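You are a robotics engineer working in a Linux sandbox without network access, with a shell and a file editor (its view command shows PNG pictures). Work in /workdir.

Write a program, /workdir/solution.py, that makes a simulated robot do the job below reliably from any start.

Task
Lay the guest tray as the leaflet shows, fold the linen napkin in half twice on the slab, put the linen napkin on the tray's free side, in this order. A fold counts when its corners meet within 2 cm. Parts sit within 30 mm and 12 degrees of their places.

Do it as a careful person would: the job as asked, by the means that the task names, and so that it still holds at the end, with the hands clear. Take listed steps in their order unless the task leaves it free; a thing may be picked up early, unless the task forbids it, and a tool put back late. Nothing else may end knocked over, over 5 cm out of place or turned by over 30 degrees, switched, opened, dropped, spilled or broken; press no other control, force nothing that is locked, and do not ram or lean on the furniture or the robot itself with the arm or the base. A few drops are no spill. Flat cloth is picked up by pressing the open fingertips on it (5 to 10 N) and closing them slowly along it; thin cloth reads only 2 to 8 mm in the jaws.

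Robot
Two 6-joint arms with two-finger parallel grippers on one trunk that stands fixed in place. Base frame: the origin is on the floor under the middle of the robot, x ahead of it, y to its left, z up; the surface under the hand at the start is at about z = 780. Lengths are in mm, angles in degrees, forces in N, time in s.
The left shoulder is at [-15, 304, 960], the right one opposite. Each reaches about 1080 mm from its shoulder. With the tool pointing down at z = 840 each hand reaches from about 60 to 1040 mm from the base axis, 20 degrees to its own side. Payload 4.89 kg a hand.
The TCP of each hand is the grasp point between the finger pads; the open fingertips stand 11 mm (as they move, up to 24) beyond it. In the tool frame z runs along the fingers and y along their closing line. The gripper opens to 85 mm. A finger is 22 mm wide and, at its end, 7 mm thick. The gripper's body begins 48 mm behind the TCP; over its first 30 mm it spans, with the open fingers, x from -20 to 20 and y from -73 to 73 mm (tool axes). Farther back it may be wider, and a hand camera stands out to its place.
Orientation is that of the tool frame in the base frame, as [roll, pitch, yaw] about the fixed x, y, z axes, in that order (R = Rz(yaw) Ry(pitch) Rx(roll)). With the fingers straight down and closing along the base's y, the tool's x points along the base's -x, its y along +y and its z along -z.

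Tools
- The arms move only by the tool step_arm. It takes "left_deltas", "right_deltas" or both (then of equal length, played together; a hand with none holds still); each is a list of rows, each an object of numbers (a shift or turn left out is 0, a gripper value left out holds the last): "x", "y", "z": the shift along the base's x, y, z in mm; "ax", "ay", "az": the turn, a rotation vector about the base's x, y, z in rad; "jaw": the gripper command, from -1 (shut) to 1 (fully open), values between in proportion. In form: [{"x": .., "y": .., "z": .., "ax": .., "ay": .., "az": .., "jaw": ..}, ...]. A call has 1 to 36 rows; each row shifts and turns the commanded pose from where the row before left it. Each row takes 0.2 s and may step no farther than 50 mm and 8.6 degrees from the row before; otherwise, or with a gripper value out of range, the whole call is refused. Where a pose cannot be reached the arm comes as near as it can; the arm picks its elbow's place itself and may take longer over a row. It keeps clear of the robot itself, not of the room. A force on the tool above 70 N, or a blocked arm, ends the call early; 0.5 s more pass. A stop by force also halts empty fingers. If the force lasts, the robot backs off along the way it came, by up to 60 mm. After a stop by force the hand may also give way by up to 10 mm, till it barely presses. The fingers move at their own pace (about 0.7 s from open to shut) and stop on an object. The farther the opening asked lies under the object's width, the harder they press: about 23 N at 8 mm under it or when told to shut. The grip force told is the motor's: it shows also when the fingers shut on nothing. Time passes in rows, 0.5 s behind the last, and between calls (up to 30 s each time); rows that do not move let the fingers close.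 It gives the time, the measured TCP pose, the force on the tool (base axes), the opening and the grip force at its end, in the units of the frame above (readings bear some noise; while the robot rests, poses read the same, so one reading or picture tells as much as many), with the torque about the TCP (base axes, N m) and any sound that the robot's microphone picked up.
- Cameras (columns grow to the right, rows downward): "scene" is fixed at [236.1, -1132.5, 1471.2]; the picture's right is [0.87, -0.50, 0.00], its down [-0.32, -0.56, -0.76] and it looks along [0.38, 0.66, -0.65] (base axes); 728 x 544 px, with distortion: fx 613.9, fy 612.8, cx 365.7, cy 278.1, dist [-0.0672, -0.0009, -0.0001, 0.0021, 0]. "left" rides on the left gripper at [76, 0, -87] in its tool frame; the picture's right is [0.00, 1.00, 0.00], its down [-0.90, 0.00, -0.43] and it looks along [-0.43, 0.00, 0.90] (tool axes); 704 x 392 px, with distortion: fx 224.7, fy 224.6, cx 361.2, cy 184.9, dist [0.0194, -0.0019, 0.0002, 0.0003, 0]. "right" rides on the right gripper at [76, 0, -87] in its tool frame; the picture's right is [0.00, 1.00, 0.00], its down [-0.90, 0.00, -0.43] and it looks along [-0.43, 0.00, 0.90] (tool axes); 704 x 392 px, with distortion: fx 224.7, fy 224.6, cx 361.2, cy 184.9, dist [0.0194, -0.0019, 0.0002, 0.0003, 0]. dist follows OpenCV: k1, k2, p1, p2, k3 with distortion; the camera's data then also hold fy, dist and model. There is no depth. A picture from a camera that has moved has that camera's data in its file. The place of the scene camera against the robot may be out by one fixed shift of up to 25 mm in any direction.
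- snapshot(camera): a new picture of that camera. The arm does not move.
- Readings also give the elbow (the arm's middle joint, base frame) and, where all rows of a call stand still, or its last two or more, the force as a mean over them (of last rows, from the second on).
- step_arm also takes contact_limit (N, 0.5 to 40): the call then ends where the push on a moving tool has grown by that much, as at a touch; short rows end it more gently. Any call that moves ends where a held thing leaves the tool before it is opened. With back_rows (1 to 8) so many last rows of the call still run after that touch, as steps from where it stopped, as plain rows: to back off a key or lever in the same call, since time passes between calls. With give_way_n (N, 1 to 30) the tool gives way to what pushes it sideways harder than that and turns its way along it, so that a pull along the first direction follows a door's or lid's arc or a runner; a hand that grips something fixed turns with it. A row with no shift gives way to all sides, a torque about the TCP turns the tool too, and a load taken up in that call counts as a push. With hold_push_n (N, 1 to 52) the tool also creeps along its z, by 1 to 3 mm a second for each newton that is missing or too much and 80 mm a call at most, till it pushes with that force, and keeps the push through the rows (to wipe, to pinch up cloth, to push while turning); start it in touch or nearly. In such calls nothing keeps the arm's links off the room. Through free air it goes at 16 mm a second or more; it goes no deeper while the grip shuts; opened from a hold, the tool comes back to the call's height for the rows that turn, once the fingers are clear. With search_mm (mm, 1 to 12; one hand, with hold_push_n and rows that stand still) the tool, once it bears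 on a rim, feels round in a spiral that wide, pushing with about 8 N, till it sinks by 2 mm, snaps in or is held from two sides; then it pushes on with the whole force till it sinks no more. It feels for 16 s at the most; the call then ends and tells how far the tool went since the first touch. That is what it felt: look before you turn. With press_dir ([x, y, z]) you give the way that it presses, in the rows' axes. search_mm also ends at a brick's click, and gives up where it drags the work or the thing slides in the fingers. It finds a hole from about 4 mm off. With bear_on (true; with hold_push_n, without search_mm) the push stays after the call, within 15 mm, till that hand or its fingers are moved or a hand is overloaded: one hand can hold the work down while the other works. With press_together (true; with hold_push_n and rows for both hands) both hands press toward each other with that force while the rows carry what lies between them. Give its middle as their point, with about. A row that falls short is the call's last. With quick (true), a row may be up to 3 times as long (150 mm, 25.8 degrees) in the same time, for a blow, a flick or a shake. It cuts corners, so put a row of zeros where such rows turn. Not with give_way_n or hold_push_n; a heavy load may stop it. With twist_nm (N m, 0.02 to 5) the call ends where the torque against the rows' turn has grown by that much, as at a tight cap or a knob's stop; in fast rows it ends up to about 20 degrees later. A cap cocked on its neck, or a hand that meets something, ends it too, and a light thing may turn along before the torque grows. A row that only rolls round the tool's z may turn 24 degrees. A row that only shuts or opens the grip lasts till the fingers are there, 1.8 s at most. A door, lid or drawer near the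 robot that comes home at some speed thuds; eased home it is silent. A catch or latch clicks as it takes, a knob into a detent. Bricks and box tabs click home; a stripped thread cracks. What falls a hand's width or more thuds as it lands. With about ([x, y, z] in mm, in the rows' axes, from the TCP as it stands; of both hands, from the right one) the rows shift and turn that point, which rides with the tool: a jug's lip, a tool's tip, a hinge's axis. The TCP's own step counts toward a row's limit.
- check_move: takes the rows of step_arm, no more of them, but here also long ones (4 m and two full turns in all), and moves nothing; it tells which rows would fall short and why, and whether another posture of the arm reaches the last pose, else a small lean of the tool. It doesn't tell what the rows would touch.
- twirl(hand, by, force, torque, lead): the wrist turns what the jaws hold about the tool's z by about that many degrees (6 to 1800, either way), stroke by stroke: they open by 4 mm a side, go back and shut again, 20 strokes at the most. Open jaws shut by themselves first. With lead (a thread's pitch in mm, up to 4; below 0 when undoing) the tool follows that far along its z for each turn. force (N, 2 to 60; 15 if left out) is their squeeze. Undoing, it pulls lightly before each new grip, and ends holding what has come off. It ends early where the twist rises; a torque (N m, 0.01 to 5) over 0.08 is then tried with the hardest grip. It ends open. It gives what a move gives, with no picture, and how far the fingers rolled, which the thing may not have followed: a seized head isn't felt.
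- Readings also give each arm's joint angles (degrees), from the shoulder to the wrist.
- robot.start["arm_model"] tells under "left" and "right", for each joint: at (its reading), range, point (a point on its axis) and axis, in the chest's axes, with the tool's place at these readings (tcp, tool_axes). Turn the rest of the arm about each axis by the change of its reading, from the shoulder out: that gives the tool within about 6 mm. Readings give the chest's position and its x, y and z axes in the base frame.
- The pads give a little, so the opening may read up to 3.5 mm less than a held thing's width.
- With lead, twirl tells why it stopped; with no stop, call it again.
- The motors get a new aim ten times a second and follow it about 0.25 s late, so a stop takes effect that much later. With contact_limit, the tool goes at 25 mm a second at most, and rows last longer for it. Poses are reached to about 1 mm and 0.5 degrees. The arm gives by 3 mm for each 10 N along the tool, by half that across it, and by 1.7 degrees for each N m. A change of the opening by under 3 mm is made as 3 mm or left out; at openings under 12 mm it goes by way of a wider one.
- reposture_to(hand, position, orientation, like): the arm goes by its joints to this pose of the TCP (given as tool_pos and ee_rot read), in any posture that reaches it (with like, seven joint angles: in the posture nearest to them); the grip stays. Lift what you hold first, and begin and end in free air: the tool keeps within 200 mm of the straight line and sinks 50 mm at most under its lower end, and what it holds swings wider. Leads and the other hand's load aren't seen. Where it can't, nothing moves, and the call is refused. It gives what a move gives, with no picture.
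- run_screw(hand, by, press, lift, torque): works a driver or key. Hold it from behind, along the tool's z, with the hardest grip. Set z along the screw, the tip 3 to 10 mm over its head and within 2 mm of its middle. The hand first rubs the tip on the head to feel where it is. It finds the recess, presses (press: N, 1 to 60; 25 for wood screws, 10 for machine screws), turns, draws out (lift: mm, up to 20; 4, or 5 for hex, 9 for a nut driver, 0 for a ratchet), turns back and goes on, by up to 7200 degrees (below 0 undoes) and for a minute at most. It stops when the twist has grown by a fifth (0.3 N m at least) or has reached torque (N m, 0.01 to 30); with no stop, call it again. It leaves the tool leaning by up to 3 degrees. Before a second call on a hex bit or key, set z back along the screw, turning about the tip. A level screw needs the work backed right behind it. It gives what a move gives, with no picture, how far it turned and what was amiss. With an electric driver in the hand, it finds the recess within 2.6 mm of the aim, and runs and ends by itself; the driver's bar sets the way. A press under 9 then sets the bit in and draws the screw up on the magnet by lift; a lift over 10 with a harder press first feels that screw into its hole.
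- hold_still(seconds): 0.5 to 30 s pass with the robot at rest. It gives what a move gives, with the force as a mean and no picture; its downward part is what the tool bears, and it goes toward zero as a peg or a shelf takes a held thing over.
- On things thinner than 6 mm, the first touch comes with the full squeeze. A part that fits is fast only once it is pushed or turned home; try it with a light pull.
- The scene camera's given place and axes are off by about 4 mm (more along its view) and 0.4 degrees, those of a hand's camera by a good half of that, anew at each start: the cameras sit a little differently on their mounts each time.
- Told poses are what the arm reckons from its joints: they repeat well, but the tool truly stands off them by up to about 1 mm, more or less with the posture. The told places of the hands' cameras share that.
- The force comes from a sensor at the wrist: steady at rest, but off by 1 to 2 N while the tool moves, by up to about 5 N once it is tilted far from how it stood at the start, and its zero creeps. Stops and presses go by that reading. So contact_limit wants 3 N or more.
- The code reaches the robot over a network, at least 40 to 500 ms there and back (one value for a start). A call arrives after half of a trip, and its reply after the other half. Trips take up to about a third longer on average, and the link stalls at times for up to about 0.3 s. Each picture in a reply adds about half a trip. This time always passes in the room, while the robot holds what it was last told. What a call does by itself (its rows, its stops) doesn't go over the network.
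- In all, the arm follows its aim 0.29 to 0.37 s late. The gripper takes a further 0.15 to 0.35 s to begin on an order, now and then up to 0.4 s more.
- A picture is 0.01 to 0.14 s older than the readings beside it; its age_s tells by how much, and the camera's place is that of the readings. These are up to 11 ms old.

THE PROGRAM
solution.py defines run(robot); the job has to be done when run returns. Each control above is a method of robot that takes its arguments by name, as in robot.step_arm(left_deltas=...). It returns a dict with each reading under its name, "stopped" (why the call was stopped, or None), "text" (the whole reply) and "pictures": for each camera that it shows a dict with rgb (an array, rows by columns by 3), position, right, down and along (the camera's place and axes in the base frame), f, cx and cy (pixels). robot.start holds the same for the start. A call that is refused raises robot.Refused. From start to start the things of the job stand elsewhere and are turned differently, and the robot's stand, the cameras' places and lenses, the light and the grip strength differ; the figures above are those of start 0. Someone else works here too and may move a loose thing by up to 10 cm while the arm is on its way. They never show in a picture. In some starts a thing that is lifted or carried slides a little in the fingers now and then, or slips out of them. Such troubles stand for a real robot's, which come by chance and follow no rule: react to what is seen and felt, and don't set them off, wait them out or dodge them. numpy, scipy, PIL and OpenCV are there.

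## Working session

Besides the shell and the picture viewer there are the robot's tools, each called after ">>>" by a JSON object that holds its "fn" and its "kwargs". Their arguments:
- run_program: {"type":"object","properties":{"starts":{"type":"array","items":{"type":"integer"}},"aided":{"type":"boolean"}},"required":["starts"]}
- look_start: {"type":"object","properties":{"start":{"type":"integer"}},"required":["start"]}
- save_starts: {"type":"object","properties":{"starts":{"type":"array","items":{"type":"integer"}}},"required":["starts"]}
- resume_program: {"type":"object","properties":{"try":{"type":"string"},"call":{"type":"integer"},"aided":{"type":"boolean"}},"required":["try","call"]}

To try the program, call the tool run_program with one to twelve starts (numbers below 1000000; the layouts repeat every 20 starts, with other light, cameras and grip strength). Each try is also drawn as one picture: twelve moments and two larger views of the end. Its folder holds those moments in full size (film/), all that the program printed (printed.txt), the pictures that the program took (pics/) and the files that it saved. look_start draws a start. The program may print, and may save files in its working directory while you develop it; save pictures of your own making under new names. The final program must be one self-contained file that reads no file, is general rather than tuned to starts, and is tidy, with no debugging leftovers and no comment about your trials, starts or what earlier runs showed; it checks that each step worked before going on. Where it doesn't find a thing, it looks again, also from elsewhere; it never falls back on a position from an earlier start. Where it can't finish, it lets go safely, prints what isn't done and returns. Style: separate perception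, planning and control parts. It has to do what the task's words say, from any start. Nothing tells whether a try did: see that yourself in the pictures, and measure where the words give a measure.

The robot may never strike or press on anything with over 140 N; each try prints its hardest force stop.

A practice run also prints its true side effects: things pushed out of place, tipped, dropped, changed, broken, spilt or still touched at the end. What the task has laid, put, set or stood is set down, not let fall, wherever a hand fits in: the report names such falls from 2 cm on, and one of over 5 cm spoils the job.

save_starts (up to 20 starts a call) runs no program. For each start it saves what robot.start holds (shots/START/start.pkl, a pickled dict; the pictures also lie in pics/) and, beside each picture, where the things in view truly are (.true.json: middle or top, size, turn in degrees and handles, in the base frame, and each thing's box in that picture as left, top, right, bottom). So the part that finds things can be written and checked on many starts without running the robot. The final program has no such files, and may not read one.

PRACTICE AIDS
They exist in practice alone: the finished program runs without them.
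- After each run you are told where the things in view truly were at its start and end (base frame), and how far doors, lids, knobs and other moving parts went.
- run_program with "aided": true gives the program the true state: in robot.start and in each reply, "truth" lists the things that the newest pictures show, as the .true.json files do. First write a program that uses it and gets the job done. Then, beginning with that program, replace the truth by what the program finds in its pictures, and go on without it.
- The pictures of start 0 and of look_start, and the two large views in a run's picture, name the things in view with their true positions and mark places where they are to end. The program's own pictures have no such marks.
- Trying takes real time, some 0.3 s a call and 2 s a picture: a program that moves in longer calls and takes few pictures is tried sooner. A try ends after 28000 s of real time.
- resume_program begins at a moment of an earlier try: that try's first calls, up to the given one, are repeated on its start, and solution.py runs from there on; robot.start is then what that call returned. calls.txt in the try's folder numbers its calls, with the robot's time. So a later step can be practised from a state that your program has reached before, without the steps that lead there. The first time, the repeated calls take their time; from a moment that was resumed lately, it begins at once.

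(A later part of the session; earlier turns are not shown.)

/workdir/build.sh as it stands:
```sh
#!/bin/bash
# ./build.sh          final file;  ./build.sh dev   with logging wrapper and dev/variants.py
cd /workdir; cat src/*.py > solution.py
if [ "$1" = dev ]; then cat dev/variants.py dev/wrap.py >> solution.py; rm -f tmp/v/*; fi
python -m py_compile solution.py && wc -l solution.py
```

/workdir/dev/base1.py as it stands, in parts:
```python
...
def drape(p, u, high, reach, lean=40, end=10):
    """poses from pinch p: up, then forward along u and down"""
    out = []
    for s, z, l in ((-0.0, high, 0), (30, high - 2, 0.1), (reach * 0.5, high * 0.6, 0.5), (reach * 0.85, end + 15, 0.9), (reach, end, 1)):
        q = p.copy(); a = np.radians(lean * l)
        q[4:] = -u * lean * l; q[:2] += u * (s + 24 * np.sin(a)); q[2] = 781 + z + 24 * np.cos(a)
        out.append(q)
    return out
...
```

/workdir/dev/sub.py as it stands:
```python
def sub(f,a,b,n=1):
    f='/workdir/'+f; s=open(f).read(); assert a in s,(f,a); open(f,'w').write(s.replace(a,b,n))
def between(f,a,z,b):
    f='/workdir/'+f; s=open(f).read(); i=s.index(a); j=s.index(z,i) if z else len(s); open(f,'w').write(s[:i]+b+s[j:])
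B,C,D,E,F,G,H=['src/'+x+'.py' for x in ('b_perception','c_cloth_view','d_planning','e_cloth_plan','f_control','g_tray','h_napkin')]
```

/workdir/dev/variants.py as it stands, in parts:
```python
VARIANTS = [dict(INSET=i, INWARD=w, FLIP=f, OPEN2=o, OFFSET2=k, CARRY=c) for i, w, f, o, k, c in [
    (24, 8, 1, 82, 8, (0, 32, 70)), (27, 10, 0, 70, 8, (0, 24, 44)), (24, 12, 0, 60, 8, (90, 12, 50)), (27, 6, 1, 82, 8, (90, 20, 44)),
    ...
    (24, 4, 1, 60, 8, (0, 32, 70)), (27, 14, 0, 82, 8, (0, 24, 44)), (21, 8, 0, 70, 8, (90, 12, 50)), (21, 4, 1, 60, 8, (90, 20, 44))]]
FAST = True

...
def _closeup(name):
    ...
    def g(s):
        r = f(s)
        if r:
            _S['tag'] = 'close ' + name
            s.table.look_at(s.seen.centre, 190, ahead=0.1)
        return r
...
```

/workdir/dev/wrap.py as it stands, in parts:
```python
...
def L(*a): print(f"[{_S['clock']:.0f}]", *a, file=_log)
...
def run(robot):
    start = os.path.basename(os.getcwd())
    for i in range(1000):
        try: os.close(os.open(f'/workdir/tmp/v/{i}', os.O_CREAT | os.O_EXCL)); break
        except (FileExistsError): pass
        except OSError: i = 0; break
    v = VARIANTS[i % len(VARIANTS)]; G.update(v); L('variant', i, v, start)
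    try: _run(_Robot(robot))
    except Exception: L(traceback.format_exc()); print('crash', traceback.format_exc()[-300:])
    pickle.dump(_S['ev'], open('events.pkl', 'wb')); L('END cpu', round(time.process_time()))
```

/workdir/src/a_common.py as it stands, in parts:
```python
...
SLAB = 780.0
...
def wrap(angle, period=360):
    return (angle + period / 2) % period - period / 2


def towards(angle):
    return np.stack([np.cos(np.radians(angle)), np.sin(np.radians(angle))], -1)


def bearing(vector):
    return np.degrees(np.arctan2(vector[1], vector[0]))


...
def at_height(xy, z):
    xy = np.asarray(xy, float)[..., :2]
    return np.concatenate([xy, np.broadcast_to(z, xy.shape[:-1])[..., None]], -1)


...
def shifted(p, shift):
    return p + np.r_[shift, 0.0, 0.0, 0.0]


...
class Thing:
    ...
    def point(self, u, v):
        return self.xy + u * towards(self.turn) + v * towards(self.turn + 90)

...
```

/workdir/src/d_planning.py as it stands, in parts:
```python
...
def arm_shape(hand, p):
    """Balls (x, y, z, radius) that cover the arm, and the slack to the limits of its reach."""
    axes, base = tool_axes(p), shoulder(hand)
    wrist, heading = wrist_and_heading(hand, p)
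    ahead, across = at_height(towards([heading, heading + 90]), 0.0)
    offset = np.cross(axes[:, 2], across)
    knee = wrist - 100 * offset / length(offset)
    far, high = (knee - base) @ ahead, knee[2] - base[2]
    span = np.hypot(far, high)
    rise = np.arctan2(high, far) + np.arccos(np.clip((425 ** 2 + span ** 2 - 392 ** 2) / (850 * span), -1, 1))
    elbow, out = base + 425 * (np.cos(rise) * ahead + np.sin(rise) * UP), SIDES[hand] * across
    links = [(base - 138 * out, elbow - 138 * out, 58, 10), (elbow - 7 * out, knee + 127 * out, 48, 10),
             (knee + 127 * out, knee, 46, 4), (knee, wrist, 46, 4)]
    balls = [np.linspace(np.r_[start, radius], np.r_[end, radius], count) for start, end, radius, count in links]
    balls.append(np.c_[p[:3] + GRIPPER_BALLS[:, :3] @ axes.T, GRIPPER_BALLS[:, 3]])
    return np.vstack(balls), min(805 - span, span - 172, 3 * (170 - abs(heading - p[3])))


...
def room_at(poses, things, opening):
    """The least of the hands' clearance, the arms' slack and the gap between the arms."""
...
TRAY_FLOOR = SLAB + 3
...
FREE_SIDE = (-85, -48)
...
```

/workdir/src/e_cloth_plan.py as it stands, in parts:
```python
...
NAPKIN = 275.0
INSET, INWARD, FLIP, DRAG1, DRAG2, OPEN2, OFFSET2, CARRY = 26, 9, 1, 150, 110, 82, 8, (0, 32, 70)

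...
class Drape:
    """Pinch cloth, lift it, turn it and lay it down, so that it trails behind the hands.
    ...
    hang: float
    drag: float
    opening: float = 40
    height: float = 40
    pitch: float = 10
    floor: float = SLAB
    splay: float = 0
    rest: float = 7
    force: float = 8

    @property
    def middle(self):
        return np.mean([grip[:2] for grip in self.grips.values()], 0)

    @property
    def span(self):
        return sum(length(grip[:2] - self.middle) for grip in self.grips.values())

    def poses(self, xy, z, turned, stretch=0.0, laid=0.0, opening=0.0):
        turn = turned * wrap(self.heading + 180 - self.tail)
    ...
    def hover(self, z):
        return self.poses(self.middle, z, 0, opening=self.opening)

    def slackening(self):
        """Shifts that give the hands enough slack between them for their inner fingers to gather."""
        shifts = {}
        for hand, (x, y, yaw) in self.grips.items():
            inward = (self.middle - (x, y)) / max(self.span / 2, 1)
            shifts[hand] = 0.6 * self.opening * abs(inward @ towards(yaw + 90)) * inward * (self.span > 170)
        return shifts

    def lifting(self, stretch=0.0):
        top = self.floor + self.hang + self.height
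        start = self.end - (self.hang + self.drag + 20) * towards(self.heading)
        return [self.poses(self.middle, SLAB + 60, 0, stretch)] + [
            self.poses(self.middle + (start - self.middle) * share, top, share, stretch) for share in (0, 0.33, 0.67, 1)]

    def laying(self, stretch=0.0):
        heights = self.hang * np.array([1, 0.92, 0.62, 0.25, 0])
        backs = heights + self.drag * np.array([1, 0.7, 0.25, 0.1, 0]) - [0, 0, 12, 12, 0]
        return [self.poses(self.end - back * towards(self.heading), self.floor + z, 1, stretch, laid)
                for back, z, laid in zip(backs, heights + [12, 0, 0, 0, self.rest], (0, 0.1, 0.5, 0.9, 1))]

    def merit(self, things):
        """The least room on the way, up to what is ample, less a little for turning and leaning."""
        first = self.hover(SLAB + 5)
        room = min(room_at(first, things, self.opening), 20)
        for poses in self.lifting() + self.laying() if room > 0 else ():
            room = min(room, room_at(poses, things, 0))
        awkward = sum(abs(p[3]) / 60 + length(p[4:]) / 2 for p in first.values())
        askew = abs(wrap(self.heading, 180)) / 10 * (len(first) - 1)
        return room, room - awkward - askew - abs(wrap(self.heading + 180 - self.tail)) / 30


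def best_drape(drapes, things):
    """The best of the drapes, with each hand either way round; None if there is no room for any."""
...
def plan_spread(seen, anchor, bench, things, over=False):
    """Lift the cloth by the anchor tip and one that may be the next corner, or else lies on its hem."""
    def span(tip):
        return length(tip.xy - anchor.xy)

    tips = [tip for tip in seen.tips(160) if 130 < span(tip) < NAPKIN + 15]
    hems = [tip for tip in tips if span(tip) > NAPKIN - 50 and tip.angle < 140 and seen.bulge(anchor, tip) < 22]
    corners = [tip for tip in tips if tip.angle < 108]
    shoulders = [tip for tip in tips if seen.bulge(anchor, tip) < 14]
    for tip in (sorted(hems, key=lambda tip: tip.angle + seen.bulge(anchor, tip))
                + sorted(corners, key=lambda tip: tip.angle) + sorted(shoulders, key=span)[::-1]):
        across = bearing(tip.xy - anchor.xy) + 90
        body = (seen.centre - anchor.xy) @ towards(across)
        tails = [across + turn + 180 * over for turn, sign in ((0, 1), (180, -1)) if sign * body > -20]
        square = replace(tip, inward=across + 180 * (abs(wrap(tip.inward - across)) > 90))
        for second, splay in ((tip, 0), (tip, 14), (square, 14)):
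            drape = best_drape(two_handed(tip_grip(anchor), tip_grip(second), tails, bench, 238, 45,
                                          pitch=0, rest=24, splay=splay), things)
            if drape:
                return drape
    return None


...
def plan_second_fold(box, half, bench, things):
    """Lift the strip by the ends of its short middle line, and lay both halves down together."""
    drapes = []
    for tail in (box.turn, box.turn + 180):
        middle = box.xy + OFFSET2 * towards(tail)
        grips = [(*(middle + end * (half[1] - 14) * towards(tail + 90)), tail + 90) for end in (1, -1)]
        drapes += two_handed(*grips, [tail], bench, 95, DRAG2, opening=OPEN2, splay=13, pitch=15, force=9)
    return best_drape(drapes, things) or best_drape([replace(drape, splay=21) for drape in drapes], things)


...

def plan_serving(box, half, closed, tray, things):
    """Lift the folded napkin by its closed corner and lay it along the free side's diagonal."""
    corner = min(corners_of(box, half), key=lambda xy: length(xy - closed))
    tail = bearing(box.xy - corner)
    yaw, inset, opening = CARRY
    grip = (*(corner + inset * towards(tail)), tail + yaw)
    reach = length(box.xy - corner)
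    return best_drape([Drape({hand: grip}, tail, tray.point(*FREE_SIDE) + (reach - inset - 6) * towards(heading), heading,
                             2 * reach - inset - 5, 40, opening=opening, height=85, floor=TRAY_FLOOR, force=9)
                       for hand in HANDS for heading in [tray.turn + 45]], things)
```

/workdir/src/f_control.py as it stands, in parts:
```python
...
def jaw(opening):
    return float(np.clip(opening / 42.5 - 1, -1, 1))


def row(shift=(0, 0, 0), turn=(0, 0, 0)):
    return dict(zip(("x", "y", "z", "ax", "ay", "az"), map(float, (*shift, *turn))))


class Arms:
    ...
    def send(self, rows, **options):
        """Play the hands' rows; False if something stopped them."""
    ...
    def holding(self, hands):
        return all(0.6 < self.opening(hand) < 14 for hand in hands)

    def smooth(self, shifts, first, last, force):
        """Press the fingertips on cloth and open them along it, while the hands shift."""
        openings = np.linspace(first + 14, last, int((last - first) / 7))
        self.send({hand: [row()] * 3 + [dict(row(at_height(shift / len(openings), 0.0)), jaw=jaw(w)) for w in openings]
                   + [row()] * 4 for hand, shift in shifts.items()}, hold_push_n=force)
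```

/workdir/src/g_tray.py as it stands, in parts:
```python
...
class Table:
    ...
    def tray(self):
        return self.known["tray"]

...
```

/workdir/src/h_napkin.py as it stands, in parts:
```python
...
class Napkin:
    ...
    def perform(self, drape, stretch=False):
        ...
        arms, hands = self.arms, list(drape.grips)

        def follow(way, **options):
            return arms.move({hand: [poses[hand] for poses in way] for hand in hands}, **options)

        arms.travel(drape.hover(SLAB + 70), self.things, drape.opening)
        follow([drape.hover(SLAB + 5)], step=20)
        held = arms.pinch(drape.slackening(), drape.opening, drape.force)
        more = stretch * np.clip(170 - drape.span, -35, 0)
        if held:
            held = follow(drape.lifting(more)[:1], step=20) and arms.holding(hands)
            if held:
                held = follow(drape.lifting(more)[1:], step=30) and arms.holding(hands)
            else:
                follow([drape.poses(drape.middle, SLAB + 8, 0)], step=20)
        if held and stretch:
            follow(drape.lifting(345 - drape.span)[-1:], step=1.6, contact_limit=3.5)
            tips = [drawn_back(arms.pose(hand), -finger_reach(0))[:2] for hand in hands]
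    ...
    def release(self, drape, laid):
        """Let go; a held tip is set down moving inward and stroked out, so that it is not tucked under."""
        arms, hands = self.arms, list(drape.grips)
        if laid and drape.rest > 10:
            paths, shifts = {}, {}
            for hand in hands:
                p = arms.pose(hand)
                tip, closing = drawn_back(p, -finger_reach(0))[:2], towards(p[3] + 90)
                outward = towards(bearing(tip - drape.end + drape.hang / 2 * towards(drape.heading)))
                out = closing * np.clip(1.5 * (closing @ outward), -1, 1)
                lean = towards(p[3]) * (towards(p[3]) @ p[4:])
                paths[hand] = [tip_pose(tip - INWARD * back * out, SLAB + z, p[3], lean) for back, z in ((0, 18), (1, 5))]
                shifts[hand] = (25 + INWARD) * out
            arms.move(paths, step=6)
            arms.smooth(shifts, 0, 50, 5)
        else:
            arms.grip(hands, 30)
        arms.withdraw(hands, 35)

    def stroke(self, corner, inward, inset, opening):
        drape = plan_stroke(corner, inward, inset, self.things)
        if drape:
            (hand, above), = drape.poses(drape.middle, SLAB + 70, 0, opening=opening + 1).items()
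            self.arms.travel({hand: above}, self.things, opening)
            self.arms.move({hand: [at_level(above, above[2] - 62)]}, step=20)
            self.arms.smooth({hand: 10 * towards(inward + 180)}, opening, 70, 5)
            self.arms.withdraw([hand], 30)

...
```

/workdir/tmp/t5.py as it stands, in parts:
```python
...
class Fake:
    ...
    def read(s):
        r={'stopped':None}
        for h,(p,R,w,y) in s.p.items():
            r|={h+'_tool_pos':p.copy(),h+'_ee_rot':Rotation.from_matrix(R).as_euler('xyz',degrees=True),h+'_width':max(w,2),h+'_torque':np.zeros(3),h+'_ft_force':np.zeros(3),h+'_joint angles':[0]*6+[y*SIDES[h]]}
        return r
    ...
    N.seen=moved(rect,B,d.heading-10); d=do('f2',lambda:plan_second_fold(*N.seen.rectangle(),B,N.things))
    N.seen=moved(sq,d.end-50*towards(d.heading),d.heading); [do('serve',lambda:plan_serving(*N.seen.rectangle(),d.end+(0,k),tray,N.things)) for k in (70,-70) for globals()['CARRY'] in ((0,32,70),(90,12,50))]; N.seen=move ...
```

```bash
cd /workdir && python - <<'EOF'
exec(open('dev/sub.py').read())
between(F,'    def smooth(',None,'''    def smooth(self, shifts, first, last, force=8):
        """Press the fingertips on cloth and open them along it, while the hands shift."""
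        openings = np.linspace(first + 14, last, int((last - first) / 6))
        self.send({hand: [row()] * 5 for hand in shifts}, hold_push_n=force)
        self.send({hand: [dict(row(at_height(shift / len(openings), 0.0)), jaw=jaw(w)) for w in openings] + [row()] * 3
                   for hand, shift in shifts.items()}, hold_push_n=force)


''')
sub(E,'INSET, INWARD, FLIP, DRAG1, DRAG2, OPEN2, OFFSET2, CARRY = 26, 9, 1, 150, 110, 82, 8, (0, 32, 70)',
      'INSET, INWARD, FLIP, DRAG1, DRAG2, FORCE2, EDGE2, OFFSET2, CARRY = 29, 10, 1, 150, 110, 9, 14, 1, (0, 0, 82)')
sub(E,'    force: float = 8\n','    force: float = 8\n    slack: float = 0\n    unpinch: bool = False\n')
between(E,'    def slackening(','    def lifting(','''    def slackening(self):
        """The hands' shifts that leave enough cloth between them for their inner fingers to gather."""
        return {hand: self.slack * (self.middle - grip[:2]) / max(self.span, 1) for hand, grip in self.grips.items()}

''')
sub(E,'''        first = self.hover(SLAB + 5)
        room = min(room_at(first, things, self.opening), 20)
        for poses in self.lifting() + self.laying() if room > 0 else ():''','''        first = self.hover(SLAB + 5)
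        slackened = {hand: shifted(first[hand], at_height(shift, 0.0)) for hand, shift in self.slackening().items()}
        room = min(room_at(first, things, self.opening), room_at(slackened, things, self.opening), 20)
        for poses in self.lifting(-self.slack) + self.laying() if room > 0 else ():''')
sub(E,'pitch=0, rest=24, splay=splay), things)','pitch=0, rest=24, splay=splay, slack=np.clip(span(tip) - 200, 0, 30)), things)')
sub(E,'(half[1] - 14) * towards(tail + 90)','(half[1] - EDGE2) * towards(tail + 90)')
sub(E,'opening=OPEN2, splay=13, pitch=15, force=9)','opening=82, splay=13, pitch=15, force=FORCE2)')
between(E,'def plan_serving(',None,'''def plan_serving(box, half, closed, tray, things):
    """Pinch all plies of the folded napkin into a ridge, and set it down square on the free side."""
    tail = box.turn + 45 + 90 * np.round((bearing(closed - box.xy) - box.turn - 45) / 90)
    yaw, ahead, opening = CARRY
    grip = (*(box.xy - ahead * towards(tail)), tail + yaw)
    return best_drape([Drape({hand: grip}, tail, tray.point(*FREE_SIDE) + ahead * towards(heading), heading, 50 + 1.5 * ahead, 0,
                             opening=opening, height=60, pitch=0, floor=TRAY_FLOOR, force=9, unpinch=True)
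                       for hand in HANDS for heading in (tray.turn + 45, tray.turn + 135)], things)


''')
sub(D,'3 * (170 - abs(heading - p[3]))','3 * (167 - abs(heading - p[3]))')
sub(H,'''        more = stretch * np.clip(170 - drape.span, -35, 0)
''','''        more = -drape.slack
''')
sub(H,'arms.smooth(shifts, 0, 50, 5)\n','''arms.smooth(shifts, 0, 50)
        elif laid and drape.unpinch:
            arms.smooth({hand: np.zeros(2) for hand in hands}, 0, 85)
''')
sub(H,'opening, 70, 5)','opening, 70, 6)')
between('dev/variants.py','VARIANTS =','FAST = True','''VARIANTS = [dict(INSET=i, INWARD=w, FLIP=f, FORCE2=o, EDGE2=e, OFFSET2=k, CARRY=c) for i, w, f, o, e, k, c in [
    (27, 10, 1, 9, 14, 1, (0, 0, 82)), (30, 12, 0, 9, 14, 1, (0, 30, 82)), (33, 16, 1, 9, 22, 1, (45, 0, 82)), (30, 12, 1, 13, 14, 1, (90, 25, 82)),
    (27, 10, 0, 9, 22, 1, (0, 30, 82)), (30, 12, 1, 13, 14, 1, (0, 0, 82)), (33, 16, 0, 6, 14, 1, (0, 35, 60)), (30, 16, 1, 9, 14, 1, (-45, 0, 82)),
    (27, 14, 1, 6, 14, 1, (0, 15, 82)), (30, 12, 0, 9, 22, 1, (90, 25, 82)), (33, 12, 1, 13, 22, 1, (0, 15, 82)), (30, 16, 1, 9, 14, 1, (45, 20, 82))]]
''')
sub('dev/variants.py',"190, ahead=0.1)","210, ahead=0.2)")
sub('dev/wrap.py',"L('variant', i, v, start)","L('variant', i, {k: str(x).replace(' ', '').replace(',', '_').strip('()') for k, x in v.items()}, start)")
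sub('tmp/t5.py',"((0,32,70),(90,12,50))","((0,30,82),(45,0,82))")
EOF
./build.sh dev; python tmp/t5.py 2>&1 | cut -c1-150 | grep -E "NONE|serve|Error|line" | head -30
```

```text
1430 solution.py
    diag NONE
    serve {'right': [525.0, 193.0, 12.0]} head -45 end [ 373.2 -196.2] [20.  15.7] cpu 0.2 0.1 sim 26
    serve {'right': [554.0, 199.0, 57.0]} head -45 end [ 352. -175.] [19.2 14.2] cpu 0.2 0.1 sim 26
    serve {'left': [548.0, 229.0, -78.0]} head 45 end [ 373.2 -153.8] [20.  16.8] cpu 0.2 0.1 sim 29
    serve {'left': [554.0, 199.0, -33.0]} head 45 end [ 352. -175.] [20.  17.6] cpu 0.2 0.1 sim 26
    diag NONE
    serve {'left': [597.0, 221.0, -78.0]} head -45 end [ 473.2 -146.2] [20.  17.6] cpu 0.2 0.1 sim 27
    serve {'left': [591.0, 251.0, -33.0]} head -45 end [ 452. -125.] [20.  18.3] cpu 0.2 0.1 sim 25
    serve {'left': [620.0, 257.0, 12.0]} head 45 end [ 473.2 -103.8] [20.  18.7] cpu 0.2 0.1 sim 26
    serve {'left': [591.0, 251.0, 57.0]} head 45 end [ 452. -125.] [20.  17.9] cpu 0.2 0.1 sim 25
    diag NONE
    serve {'right': [618.0, 44.0, 12.0]} head -45 end [ 576.2 -345.2] [20.  15.7] cpu 0.2 0.1 sim 27
    serve {'right': [647.0, 50.0, 57.0]} head 45 end [ 555. -324.] [20.  14.2] cpu 0.2 0.1 sim 26
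    serve {'right': [641.0, 80.0, -78.0]} head 45 end [ 576.2 -302.8] [20.  16.8] cpu 0.2 0.1 sim 26
    serve {'right': [647.0, 50.0, -33.0]} head 45 end [ 555. -324.] [20.  17.6] cpu 0.2 0.1 sim 26
    diag NONE
    serve {'right': [525.0, 43.0, 12.0]} head -45 end [ 373.2 -346.2] [20.  15.7] cpu 0.2 0.1 sim 27
    serve {'left': [554.0, 49.0, 57.0]} head 45 end [ 352. -325.] [20.  14.2] cpu 0.2 0.1 sim 27
    serve {'left': [548.0, 79.0, -78.0]} head 45 end [ 373.2 -303.8] [20.  16.8] cpu 0.2 0.1 sim 26
    serve {'left': [554.0, 49.0, -33.0]} head 45 end [ 352. -325.] [20.  17.6] cpu 0.2 0.1 sim 26
    diag NONE
    serve {'left': [690.0, 221.0, -78.0]} head -45 end [ 576.2 -146.2] [20.  17.6] cpu 0.2 0.1 sim 27
    serve {'left': [684.0, 251.0, -33.0]} head -45 end [ 555. -125.] [20.  18.3] cpu 0.2 0.1 sim 25
    serve {'left': [713.0, 257.0, 12.0]} head 45 end [ 576.2 -103.8] [20.  18.7] cpu 0.2 0.1 sim 26
    serve {'left': [684.0, 251.0, 57.0]} head 45 end [ 555. -125.] [20.  17.9] cpu 0.2 0.1 sim 25
```

```bash
cd /workdir && sed -i 's/0.6 < self.opening(hand) < 14/0.6 < self.opening(hand) < 22/' src/f_control.py && ./build.sh dev
```

```text
1430 solution.py
```

>>> {"fn": "run_program", "kwargs": {"starts": [60,61,62,63,64,65,66,67,68,69,70,71], "aided": true}}

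```text
start 60: the program ran to its end; ended at 449 s after 153 calls; force stops 0; side effects: none; picture: runs/047_start60/film.png
truly, at the start (base frame, mm): guest tray middle [595.0, -400.0, 792.0], turned -89.0 degrees; teacup middle [866.0, -662.0, 811.0], turned 13.0 degrees; teacup middle [725.0, -79.0, 811.0], turned 131.0 degrees; creamer middle [806.0, -544.0, 813.0], turned -88.0 degrees; tea saucer middle [544.0, -22.0, 791.0], turned -5.0 degrees; wrapped tea cake middle [798.0, -426.0, 791.0], turned -103.0 degrees; wrapped rice cake middle [805.0, -322.0, 791.0], turned -96.0 degrees; linen napkin middle [556.0, -848.0, 799.0], its own corners [[562.0, -822.0, 781.0], [519.0, -916.0, 781.0], [532.0, -849.0, 837.0], [574.0, -723.0, 781.0]], 25% lying open; slab top [920.0, -300.0, 780.0], turned -90.0 degrees; tray's free side top [546.0, -315.0, 782.0], turned -89.0 degrees
truly, at the end (base frame, mm): guest tray middle [595.0, -400.0, 792.0], turned -89.0 degrees; teacup middle [866.0, -662.0, 811.0], turned 13.0 degrees; teacup middle [676.0, -289.0, 814.0], turned 94.0 degrees; creamer middle [806.0, -544.0, 813.0], turned -88.0 degrees; tea saucer middle [542.0, -479.0, 794.0], turned -4.0 degrees; wrapped tea cake middle [798.0, -426.0, 791.0], turned -103.0 degrees; wrapped rice cake middle [805.0, -322.0, 791.0], turned -96.0 degrees; linen napkin middle [548.0, -315.0, 789.0], its own corners [[523.0, -335.0, 784.0], [599.0, -270.0, 784.0], [610.0, -252.0, 784.0], [596.0, -243.0, 792.0]], 25% lying open; slab top [920.0, -300.0, 780.0], turned -90.0 degrees; tray's free side top [546.0, -315.0, 782.0], turned -89.0 degrees

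start 61: the program ran to its end; ended at 368 s after 139 calls; force stops 0; side effects: none; picture: runs/047_start61/film.png
truly, at the start (base frame, mm): guest tray middle [400.0, -260.0, 792.0], turned -90.0 degrees; teacup middle [610.0, -557.0, 811.0], turned 80.0 degrees; teacup middle [548.0, 42.0, 811.0], turned 100.0 degrees; creamer middle [621.0, -401.0, 813.0], turned -82.0 degrees; tea saucer middle [361.0, 76.0, 791.0], turned -130.0 degrees; wrapped tea cake middle [595.0, -328.0, 791.0], turned -93.0 degrees; wrapped rice cake middle [603.0, -183.0, 791.0], turned -99.0 degrees; linen napkin middle [341.0, -626.0, 797.0], its own corners [[355.0, -608.0, 781.0], [284.0, -697.0, 781.0], [418.0, -725.0, 781.0], [394.0, -507.0, 781.0]], 34% lying open; slab top [720.0, -150.0, 780.0], turned -90.0 degrees; tray's free side top [352.0, -175.0, 782.0], turned -90.0 degrees; leaflet middle [813.0, -290.0, 913.0], turned -85.0 degrees
truly, at the end (base frame, mm): guest tray middle [400.0, -260.0, 792.0], turned -90.0 degrees; teacup middle [610.0, -557.0, 811.0], turned 80.0 degrees; teacup middle [483.0, -154.0, 814.0], turned 91.0 degrees; creamer middle [621.0, -401.0, 813.0], turned -82.0 degrees; tea saucer middle [341.0, -349.0, 794.0], turned -130.0 degrees; wrapped tea cake middle [595.0, -328.0, 791.0], turned -93.0 degrees; wrapped rice cake middle [603.0, -183.0, 791.0], turned -99.0 degrees; linen napkin middle [540.0, 208.0, 782.0], its own corners [[673.0, 344.0, 785.0], [434.0, 310.0, 780.0], [409.0, 67.0, 781.0], [640.0, 118.0, 781.0]], 93% lying open; slab top [720.0, -150.0, 780.0], turned -90.0 degrees; tray's free side top [352.0, -175.0, 782.0], turned -90.0 degrees; large cup middle [539.0, 558.0, 814.0], turned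 58.0 degrees; tower post middle [480.0, -890.0, 894.0], turned -90.0 degrees
Not finished: the napkin does not lie open

start 62: the program ran to its end; ended at 311 s after 118 calls; force stops 0; side effects: none; picture: runs/047_start62/film.png
truly, at the start (base frame, mm): guest tray middle [437.0, -347.0, 792.0], turned -90.0 degrees; teacup middle [696.0, -632.0, 811.0], turned -34.0 degrees; teacup middle [569.0, -28.0, 811.0], turned -29.0 degrees; creamer middle [690.0, -482.0, 813.0], turned -109.0 degrees; tea saucer middle [395.0, 29.0, 791.0], turned -94.0 degrees; wrapped tea cake middle [663.0, -391.0, 791.0], turned -94.0 degrees; wrapped rice cake middle [654.0, -300.0, 791.0], turned -98.0 degrees; linen napkin middle [330.0, -763.0, 796.0], its own corners [[367.0, -757.0, 781.0], [330.0, -845.0, 781.0], [382.0, -753.0, 801.0], [352.0, -623.0, 781.0]], 27% lying open; slab top [770.0, -250.0, 780.0], turned -90.0 degrees; tray's free side top [390.0, -262.0, 782.0], turned -90.0 degrees; tower post middle [530.0, -990.0, 894.0], turned -90.0 degrees
truly, at the end (base frame, mm): guest tray middle [437.0, -347.0, 792.0], turned -90.0 degrees; teacup middle [696.0, -632.0, 811.0], turned -34.0 degrees; teacup middle [519.0, -239.0, 814.0], turned 91.0 degrees; creamer middle [690.0, -482.0, 813.0], turned -109.0 degrees; tea saucer middle [381.0, -431.0, 794.0], turned -93.0 degrees; wrapped tea cake middle [663.0, -391.0, 791.0], turned -94.0 degrees; wrapped rice cake middle [654.0, -300.0, 791.0], turned -98.0 degrees; linen napkin middle [385.0, -258.0, 793.0], its own corners [[441.0, -317.0, 784.0], [444.0, -296.0, 785.0], [440.0, -323.0, 784.0], [445.0, -321.0, 784.0]], 22% lying open; slab top [770.0, -250.0, 780.0], turned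 -90.0 degrees; tray's free side top [390.0, -262.0, 782.0], turned -90.0 degrees; large cup middle [589.0, 458.0, 814.0], turned 58.0 degrees

start 63: the program ran to its end; ended at 402 s after 140 calls; force stops 0; side effects: none; picture: runs/047_start63/film.png
truly, at the start (base frame, mm): guest tray middle [500.0, -210.0, 792.0], turned -90.0 degrees; teacup middle [754.0, -524.0, 811.0], turned -20.0 degrees; teacup middle [637.0, 139.0, 811.0], turned -175.0 degrees; creamer middle [724.0, -338.0, 813.0], turned -72.0 degrees; tea saucer middle [464.0, 150.0, 791.0], turned -92.0 degrees; wrapped tea cake middle [693.0, -261.0, 791.0], turned -104.0 degrees; wrapped rice cake middle [705.0, -176.0, 791.0], turned -112.0 degrees; linen napkin middle [424.0, -621.0, 797.0], its own corners [[438.0, -617.0, 781.0], [397.0, -699.0, 781.0], [471.0, -711.0, 781.0], [480.0, -490.0, 781.0]], 34% lying open; slab top [820.0, -100.0, 780.0], turned -90.0 degrees; tray's free side top [452.0, -125.0, 782.0], turned -90.0 degrees; tower post middle [580.0, -840.0, 894.0], turned -90.0 degrees; tower post middle [580.0, -895.0, 894.0], turned -90.0 degrees; leaflet middle [881.0, -160.0, 913.0], turned -88.0 degrees; filter stone middle [470.0, -870.0, 799.0], turned -90.0 degrees
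truly, at the end (base frame, mm): guest tray middle [500.0, -210.0, 792.0], turned -90.0 degrees; teacup middle [754.0, -524.0, 811.0], turned -20.0 degrees; teacup middle [584.0, -101.0, 814.0], turned 92.0 degrees; creamer middle [724.0, -338.0, 813.0], turned -72.0 degrees; tea saucer middle [445.0, -297.0, 794.0], turned -93.0 degrees; wrapped tea cake middle [693.0, -261.0, 791.0], turned -104.0 degrees; wrapped rice cake middle [705.0, -176.0, 791.0], turned -112.0 degrees; linen napkin middle [482.0, 247.0, 788.0], its own corners [[381.0, 377.0, 781.0], [505.0, 178.0, 781.0], [525.0, 77.0, 781.0], [488.0, 283.0, 781.0]], 37% lying open; slab top [820.0, -100.0, 780.0], turned -90.0 degrees; tray's free side top [452.0, -125.0, 782.0], turned -90.0 degrees; large cup middle [639.0, 608.0, 814.0], turned 58.0 degrees; tower post middle [580.0, -840.0, 894.0], turned -90.0 degrees
Not finished: the napkin does not lie open

start 64: the program ran to its end; ended at 418 s after 146 calls; force stops 0; side effects: none; picture: runs/047_start64/film.png
truly, at the start (base frame, mm): guest tray middle [600.0, -310.0, 792.0], turned -90.0 degrees; teacup middle [964.0, -635.0, 811.0], turned -98.0 degrees; teacup middle [727.0, 27.0, 811.0], turned -90.0 degrees; creamer middle [808.0, -464.0, 813.0], turned -87.0 degrees; tea saucer middle [507.0, 23.0, 791.0], turned 76.0 degrees; wrapped tea cake middle [803.0, -374.0, 791.0], turned -97.0 degrees; wrapped rice cake middle [788.0, -227.0, 791.0], turned -79.0 degrees; linen napkin middle [516.0, -715.0, 796.0], its own corners [[529.0, -703.0, 781.0], [525.0, -795.0, 807.0], [573.0, -795.0, 781.0], [539.0, -575.0, 781.0]], 31% lying open; slab top [920.0, -200.0, 780.0], turned -90.0 degrees; tray's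 free side top [552.0, -225.0, 782.0], turned -90.0 degrees; tower post middle [680.0, -940.0, 894.0], turned -90.0 degrees
truly, at the end (base frame, mm): guest tray middle [600.0, -310.0, 792.0], turned -90.0 degrees; teacup middle [964.0, -635.0, 811.0], turned -98.0 degrees; teacup middle [683.0, -202.0, 814.0], turned 90.0 degrees; creamer middle [808.0, -464.0, 813.0], turned -87.0 degrees; tea saucer middle [543.0, -398.0, 794.0], turned 76.0 degrees; wrapped tea cake middle [803.0, -374.0, 791.0], turned -97.0 degrees; wrapped rice cake middle [788.0, -227.0, 791.0], turned -79.0 degrees; linen napkin middle [550.0, -233.0, 788.0], its own corners [[609.0, -270.0, 784.0], [603.0, -296.0, 791.0], [621.0, -286.0, 789.0], [615.0, -301.0, 786.0]], 25% lying open; slab top [920.0, -200.0, 780.0], turned -90.0 degrees; tray's free side top [552.0, -225.0, 782.0], turned -90.0 degrees; large cup middle [739.0, 508.0, 814.0], turned 58.0 degrees

start 65: the program ran to its end; ended at 471 s after 176 calls; force stops 0; side effects: none; picture: runs/047_start65/film.png
truly, at the start (base frame, mm): guest tray middle [555.0, -353.0, 792.0], turned -91.0 degrees; teacup middle [736.0, -694.0, 811.0], turned -115.0 degrees; teacup middle [686.0, -26.0, 811.0], turned 2.0 degrees; creamer middle [785.0, -504.0, 813.0], turned -97.0 degrees; tea saucer middle [486.0, -14.0, 791.0], turned -114.0 degrees; wrapped tea cake middle [767.0, -378.0, 791.0], turned -93.0 degrees; wrapped rice cake middle [764.0, -277.0, 791.0], turned -95.0 degrees; linen napkin middle [503.0, -721.0, 797.0], its own corners [[513.0, -721.0, 781.0], [463.0, -800.0, 781.0], [494.0, -710.0, 828.0], [557.0, -595.0, 781.0]], 27% lying open; slab top [870.0, -250.0, 780.0], turned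 -90.0 degrees; tray's free side top [509.0, -267.0, 782.0], turned -91.0 degrees
truly, at the end (base frame, mm): guest tray middle [555.0, -353.0, 792.0], turned -91.0 degrees; teacup middle [736.0, -694.0, 811.0], turned -115.0 degrees; teacup middle [643.0, -247.0, 814.0], turned 88.0 degrees; creamer middle [785.0, -504.0, 813.0], turned -97.0 degrees; tea saucer middle [498.0, -440.0, 794.0], turned -114.0 degrees; wrapped tea cake middle [767.0, -378.0, 791.0], turned -93.0 degrees; wrapped rice cake middle [764.0, -277.0, 791.0], turned -95.0 degrees; linen napkin middle [657.0, 122.0, 785.0], its own corners [[550.0, 285.0, 782.0], [580.0, 30.0, 781.0], [773.0, 27.0, 783.0], [735.0, 153.0, 781.0]], 63% lying open; slab top [870.0, -250.0, 780.0], turned -90.0 degrees; tray's free side top [509.0, -267.0, 782.0], turned -91.0 degrees; large cup middle [689.0, 458.0, 814.0], turned 58.0 degrees
Not finished: the napkin does not lie open

start 66: the program ran to its end; ended at 364 s after 135 calls; force stops 0; side effects: none; picture: runs/047_start66/film.png
truly, at the start (base frame, mm): guest tray middle [465.0, -247.0, 792.0], turned -86.0 degrees; teacup middle [749.0, -577.0, 811.0], turned 93.0 degrees; teacup middle [605.0, 64.0, 811.0], turned -5.0 degrees; creamer middle [687.0, -380.0, 813.0], turned -106.0 degrees; tea saucer middle [402.0, 132.0, 791.0], turned 100.0 degrees; wrapped tea cake middle [714.0, -272.0, 791.0], turned -83.0 degrees; wrapped rice cake middle [716.0, -198.0, 791.0], turned -91.0 degrees; linen napkin middle [380.0, -625.0, 795.0], its own corners [[425.0, -656.0, 784.0], [391.0, -715.0, 781.0], [445.0, -563.0, 812.0], [406.0, -507.0, 781.0]], 26% lying open; slab top [820.0, -150.0, 780.0], turned -90.0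 degrees; tray's free side top [411.0, -166.0, 782.0], turned -86.0 degrees; large cup middle [639.0, 558.0, 814.0], turned 58.0 degrees
truly, at the end (base frame, mm): guest tray middle [465.0, -247.0, 792.0], turned -86.0 degrees; teacup middle [749.0, -577.0, 811.0], turned 93.0 degrees; teacup middle [541.0, -132.0, 814.0], turned 95.0 degrees; creamer middle [687.0, -380.0, 813.0], turned -106.0 degrees; tea saucer middle [417.0, -340.0, 794.0], turned 133.0 degrees; wrapped tea cake middle [714.0, -272.0, 791.0], turned -83.0 degrees; wrapped rice cake middle [716.0, -198.0, 791.0], turned -91.0 degrees; linen napkin middle [407.0, -172.0, 788.0], its own corners [[485.0, -221.0, 784.0], [469.0, -230.0, 784.0], [465.0, -238.0, 787.0], [460.0, -226.0, 791.0]], 25% lying open; slab top [820.0, -150.0, 780.0], turned -90.0 degrees; tray's free side top [411.0, -166.0, 782.0], turned -86.0 degrees; large cup middle [639.0, 558.0, 814.0], turned 58.0 degrees

start 67: the program ran to its end; ended at 386 s after 151 calls; force stops 0; side effects: none; picture: runs/047_start67/film.png
truly, at the start (base frame, mm): guest tray middle [550.0, -260.0, 792.0], turned -90.0 degrees; teacup middle [792.0, -538.0, 811.0], turned -148.0 degrees; teacup middle [672.0, 57.0, 811.0], turned 16.0 degrees; creamer middle [755.0, -381.0, 813.0], turned -110.0 degrees; tea saucer middle [488.0, 108.0, 791.0], turned -14.0 degrees; wrapped tea cake middle [740.0, -301.0, 791.0], turned -87.0 degrees; wrapped rice cake middle [739.0, -183.0, 791.0], turned -104.0 degrees; linen napkin middle [473.0, -684.0, 798.0], its own corners [[506.0, -687.0, 781.0], [470.0, -770.0, 781.0], [519.0, -664.0, 802.0], [502.0, -554.0, 781.0]], 25% lying open; slab top [870.0, -150.0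, 780.0], turned -90.0 degrees; tray's free side top [502.0, -175.0, 782.0], turned -90.0 degrees; leaflet middle [933.0, -161.0, 913.0], turned -90.0 degrees
truly, at the end (base frame, mm): guest tray middle [550.0, -260.0, 792.0], turned -90.0 degrees; teacup middle [792.0, -538.0, 811.0], turned -148.0 degrees; teacup middle [634.0, -153.0, 814.0], turned 87.0 degrees; creamer middle [755.0, -381.0, 813.0], turned -110.0 degrees; tea saucer middle [496.0, -349.0, 794.0], turned -17.0 degrees; wrapped tea cake middle [740.0, -301.0, 791.0], turned -87.0 degrees; wrapped rice cake middle [739.0, -183.0, 791.0], turned -104.0 degrees; linen napkin middle [500.0, -178.0, 790.0], its own corners [[572.0, -240.0, 784.0], [526.0, -239.0, 784.0], [539.0, -253.0, 784.0], [544.0, -250.0, 784.0]], 25% lying open; slab top [870.0, -150.0, 780.0], turned -90.0 degrees; tray's free side top [502.0, -175.0, 782.0], turned -90.0 degrees; large cup middle [689.0, 558.0, 814.0], turned 58.0 degrees

start 68: the program ran to its end; ended at 453 s after 135 calls; force stops 0; side effects: none; picture: runs/047_start68/film.png
truly, at the start (base frame, mm): guest tray middle [603.0, -409.0, 792.0], turned -90.0 degrees; teacup middle [859.0, -739.0, 811.0], turned -11.0 degrees; teacup middle [746.0, -103.0, 811.0], turned 82.0 degrees; creamer middle [811.0, -572.0, 813.0], turned -91.0 degrees; tea saucer middle [538.0, -57.0, 791.0], turned -152.0 degrees; wrapped tea cake middle [806.0, -428.0, 791.0], turned -65.0 degrees; wrapped rice cake middle [795.0, -322.0, 791.0], turned -83.0 degrees; linen napkin middle [552.0, -858.0, 795.0], its own corners [[554.0, -838.0, 781.0], [499.0, -932.0, 781.0], [666.0, -919.0, 781.0], [602.0, -734.0, 781.0]], 33% lying open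; slab top [920.0, -300.0, 780.0], turned -90.0 degrees; tray's free side top [555.0, -324.0, 782.0], turned -90.0 degrees
truly, at the end (base frame, mm): guest tray middle [603.0, -409.0, 792.0], turned -90.0 degrees; teacup middle [859.0, -739.0, 811.0], turned -11.0 degrees; teacup middle [688.0, -302.0, 814.0], turned 90.0 degrees; creamer middle [811.0, -572.0, 813.0], turned -91.0 degrees; tea saucer middle [548.0, -498.0, 794.0], turned -151.0 degrees; wrapped tea cake middle [806.0, -428.0, 791.0], turned -65.0 degrees; wrapped rice cake middle [795.0, -322.0, 791.0], turned -83.0 degrees; linen napkin middle [692.0, 48.0, 786.0], its own corners [[753.0, -58.0, 782.0], [758.0, 145.0, 782.0], [761.0, 147.0, 781.0], [752.0, -58.0, 781.0]], 40% lying open; slab top [920.0, -300.0, 780.0], turned -90.0 degrees; tray's free side top [555.0, -324.0, 782.0], turned -90.0 degrees
Not finished: the napkin is not on the tray

start 69: the program ran to its end; ended at 462 s after 182 calls; force stops 0; side effects: none; picture: runs/047_start69/film.png
truly, at the start (base frame, mm): guest tray middle [536.0, -309.0, 792.0], turned -91.0 degrees; teacup middle [735.0, -615.0, 811.0], turned -172.0 degrees; teacup middle [695.0, 8.0, 811.0], turned 36.0 degrees; creamer middle [736.0, -473.0, 813.0], turned -90.0 degrees; tea saucer middle [469.0, 29.0, 791.0], turned -97.0 degrees; wrapped tea cake middle [767.0, -316.0, 791.0], turned -92.0 degrees; wrapped rice cake middle [768.0, -223.0, 791.0], turned -84.0 degrees; linen napkin middle [495.0, -755.0, 796.0], its own corners [[508.0, -749.0, 781.0], [493.0, -846.0, 781.0], [491.0, -715.0, 815.0], [525.0, -618.0, 781.0]], 24% lying open; slab top [870.0, -200.0, 780.0], turned -90.0 degrees; tray's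 free side top [489.0, -224.0, 782.0], turned -91.0 degrees; leaflet middle [911.0, -239.0, 913.0], turned -91.0 degrees
truly, at the end (base frame, mm): guest tray middle [536.0, -309.0, 792.0], turned -91.0 degrees; teacup middle [735.0, -615.0, 811.0], turned -172.0 degrees; teacup middle [621.0, -202.0, 814.0], turned 90.0 degrees; creamer middle [736.0, -473.0, 813.0], turned -90.0 degrees; tea saucer middle [480.0, -396.0, 794.0], turned -97.0 degrees; wrapped tea cake middle [767.0, -316.0, 791.0], turned -92.0 degrees; wrapped rice cake middle [768.0, -223.0, 791.0], turned -84.0 degrees; linen napkin middle [486.0, -228.0, 791.0], its own corners [[545.0, -297.0, 784.0], [513.0, -301.0, 788.0], [541.0, -298.0, 784.0], [549.0, -286.0, 787.0]], 24% lying open; tray's free side top [489.0, -224.0, 782.0], turned -91.0 degrees; large cup middle [689.0, 508.0, 814.0], turned 58.0 degrees

start 70: the program ran to its end; ended at 444 s after 133 calls; force stops 0; side effects: none; picture: runs/047_start70/film.png
truly, at the start (base frame, mm): guest tray middle [551.0, -388.0, 792.0], turned -91.0 degrees; teacup middle [753.0, -684.0, 811.0], turned -163.0 degrees; teacup middle [673.0, -101.0, 811.0], turned 8.0 degrees; creamer middle [784.0, -572.0, 813.0], turned -91.0 degrees; tea saucer middle [512.0, -51.0, 791.0], turned -89.0 degrees; wrapped tea cake middle [755.0, -424.0, 791.0], turned -76.0 degrees; wrapped rice cake middle [756.0, -347.0, 791.0], turned -86.0 degrees; linen napkin middle [498.0, -812.0, 796.0], its own corners [[505.0, -797.0, 784.0], [470.0, -892.0, 781.0], [526.0, -900.0, 781.0], [556.0, -686.0, 781.0]], 33% lying open; slab top [870.0, -300.0, 780.0], turned -90.0 degrees; tray's free side top [504.0, -303.0,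 782.0], turned -91.0 degrees
truly, at the end (base frame, mm): guest tray middle [551.0, -388.0, 792.0], turned -91.0 degrees; teacup middle [753.0, -684.0, 811.0], turned -163.0 degrees; teacup middle [635.0, -281.0, 814.0], turned 92.0 degrees; creamer middle [784.0, -572.0, 813.0], turned -91.0 degrees; tea saucer middle [493.0, -472.0, 794.0], turned -85.0 degrees; wrapped tea cake middle [755.0, -424.0, 791.0], turned -76.0 degrees; wrapped rice cake middle [756.0, -347.0, 791.0], turned -86.0 degrees; linen napkin middle [612.0, 72.0, 786.0], its own corners [[553.0, 177.0, 781.0], [554.0, 176.0, 782.0], [557.0, -31.0, 783.0], [563.0, -36.0, 781.0]], 37% lying open; slab top [870.0, -300.0, 780.0], turned -90.0 degrees; tray's free side top [504.0, -303.0, 782.0], turned -91.0 degrees; large cup middle [689.0, 408.0, 814.0], turned 58.0 degrees
Not finished: the napkin is not on the tray

start 71: the program ran to its end; ended at 405 s after 157 calls; force stops 0; side effects: none; picture: runs/047_start71/film.png
truly, at the start (base frame, mm): guest tray middle [473.0, -260.0, 792.0], turned -87.0 degrees; teacup middle [723.0, -552.0, 811.0], turned 174.0 degrees; teacup middle [597.0, 56.0, 811.0], turned 74.0 degrees; creamer middle [725.0, -418.0, 813.0], turned -87.0 degrees; tea saucer middle [403.0, 128.0, 791.0], turned 173.0 degrees; wrapped tea cake middle [695.0, -326.0, 791.0], turned -115.0 degrees; wrapped rice cake middle [677.0, -197.0, 791.0], turned -72.0 degrees; linen napkin middle [514.0, -637.0, 796.0], its own corners [[535.0, -640.0, 781.0], [491.0, -723.0, 781.0], [582.0, -656.0, 789.0], [584.0, -527.0, 781.0]], 30% lying open; slab top [820.0, -150.0, 780.0], turned -90.0 degrees; tray's free side top [420.0, -177.0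, 782.0], turned -87.0 degrees; tower post middle [580.0, -890.0, 894.0], turned -90.0 degrees; leaflet middle [913.0, -205.0, 913.0], turned -102.0 degrees; tower post middle [580.0, -945.0, 894.0], turned -90.0 degrees; filter stone middle [470.0, -920.0, 799.0], turned -90.0 degrees; tank lid middle [385.0, -965.0, 796.0], turned -90.0 degrees
truly, at the end (base frame, mm): guest tray middle [473.0, -260.0, 792.0], turned -87.0 degrees; teacup middle [723.0, -552.0, 811.0], turned 174.0 degrees; teacup middle [552.0, -147.0, 814.0], turned 95.0 degrees; creamer middle [725.0, -418.0, 813.0], turned -87.0 degrees; tea saucer middle [422.0, -349.0, 794.0], turned 173.0 degrees; wrapped tea cake middle [695.0, -326.0, 791.0], turned -115.0 degrees; wrapped rice cake middle [677.0, -197.0, 791.0], turned -72.0 degrees; linen napkin middle [498.0, 192.0, 789.0], its own corners [[516.0, 159.0, 781.0], [540.0, 75.0, 781.0], [636.0, 171.0, 781.0], [450.0, 307.0, 781.0]], 56% lying open; slab top [820.0, -150.0, 780.0], turned -90.0 degrees; tray's free side top [420.0, -177.0, 782.0], turned -87.0 degrees; large cup middle [639.0, 558.0, 814.0], turned 58.0 degrees
Not finished: the napkin does not lie open
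```

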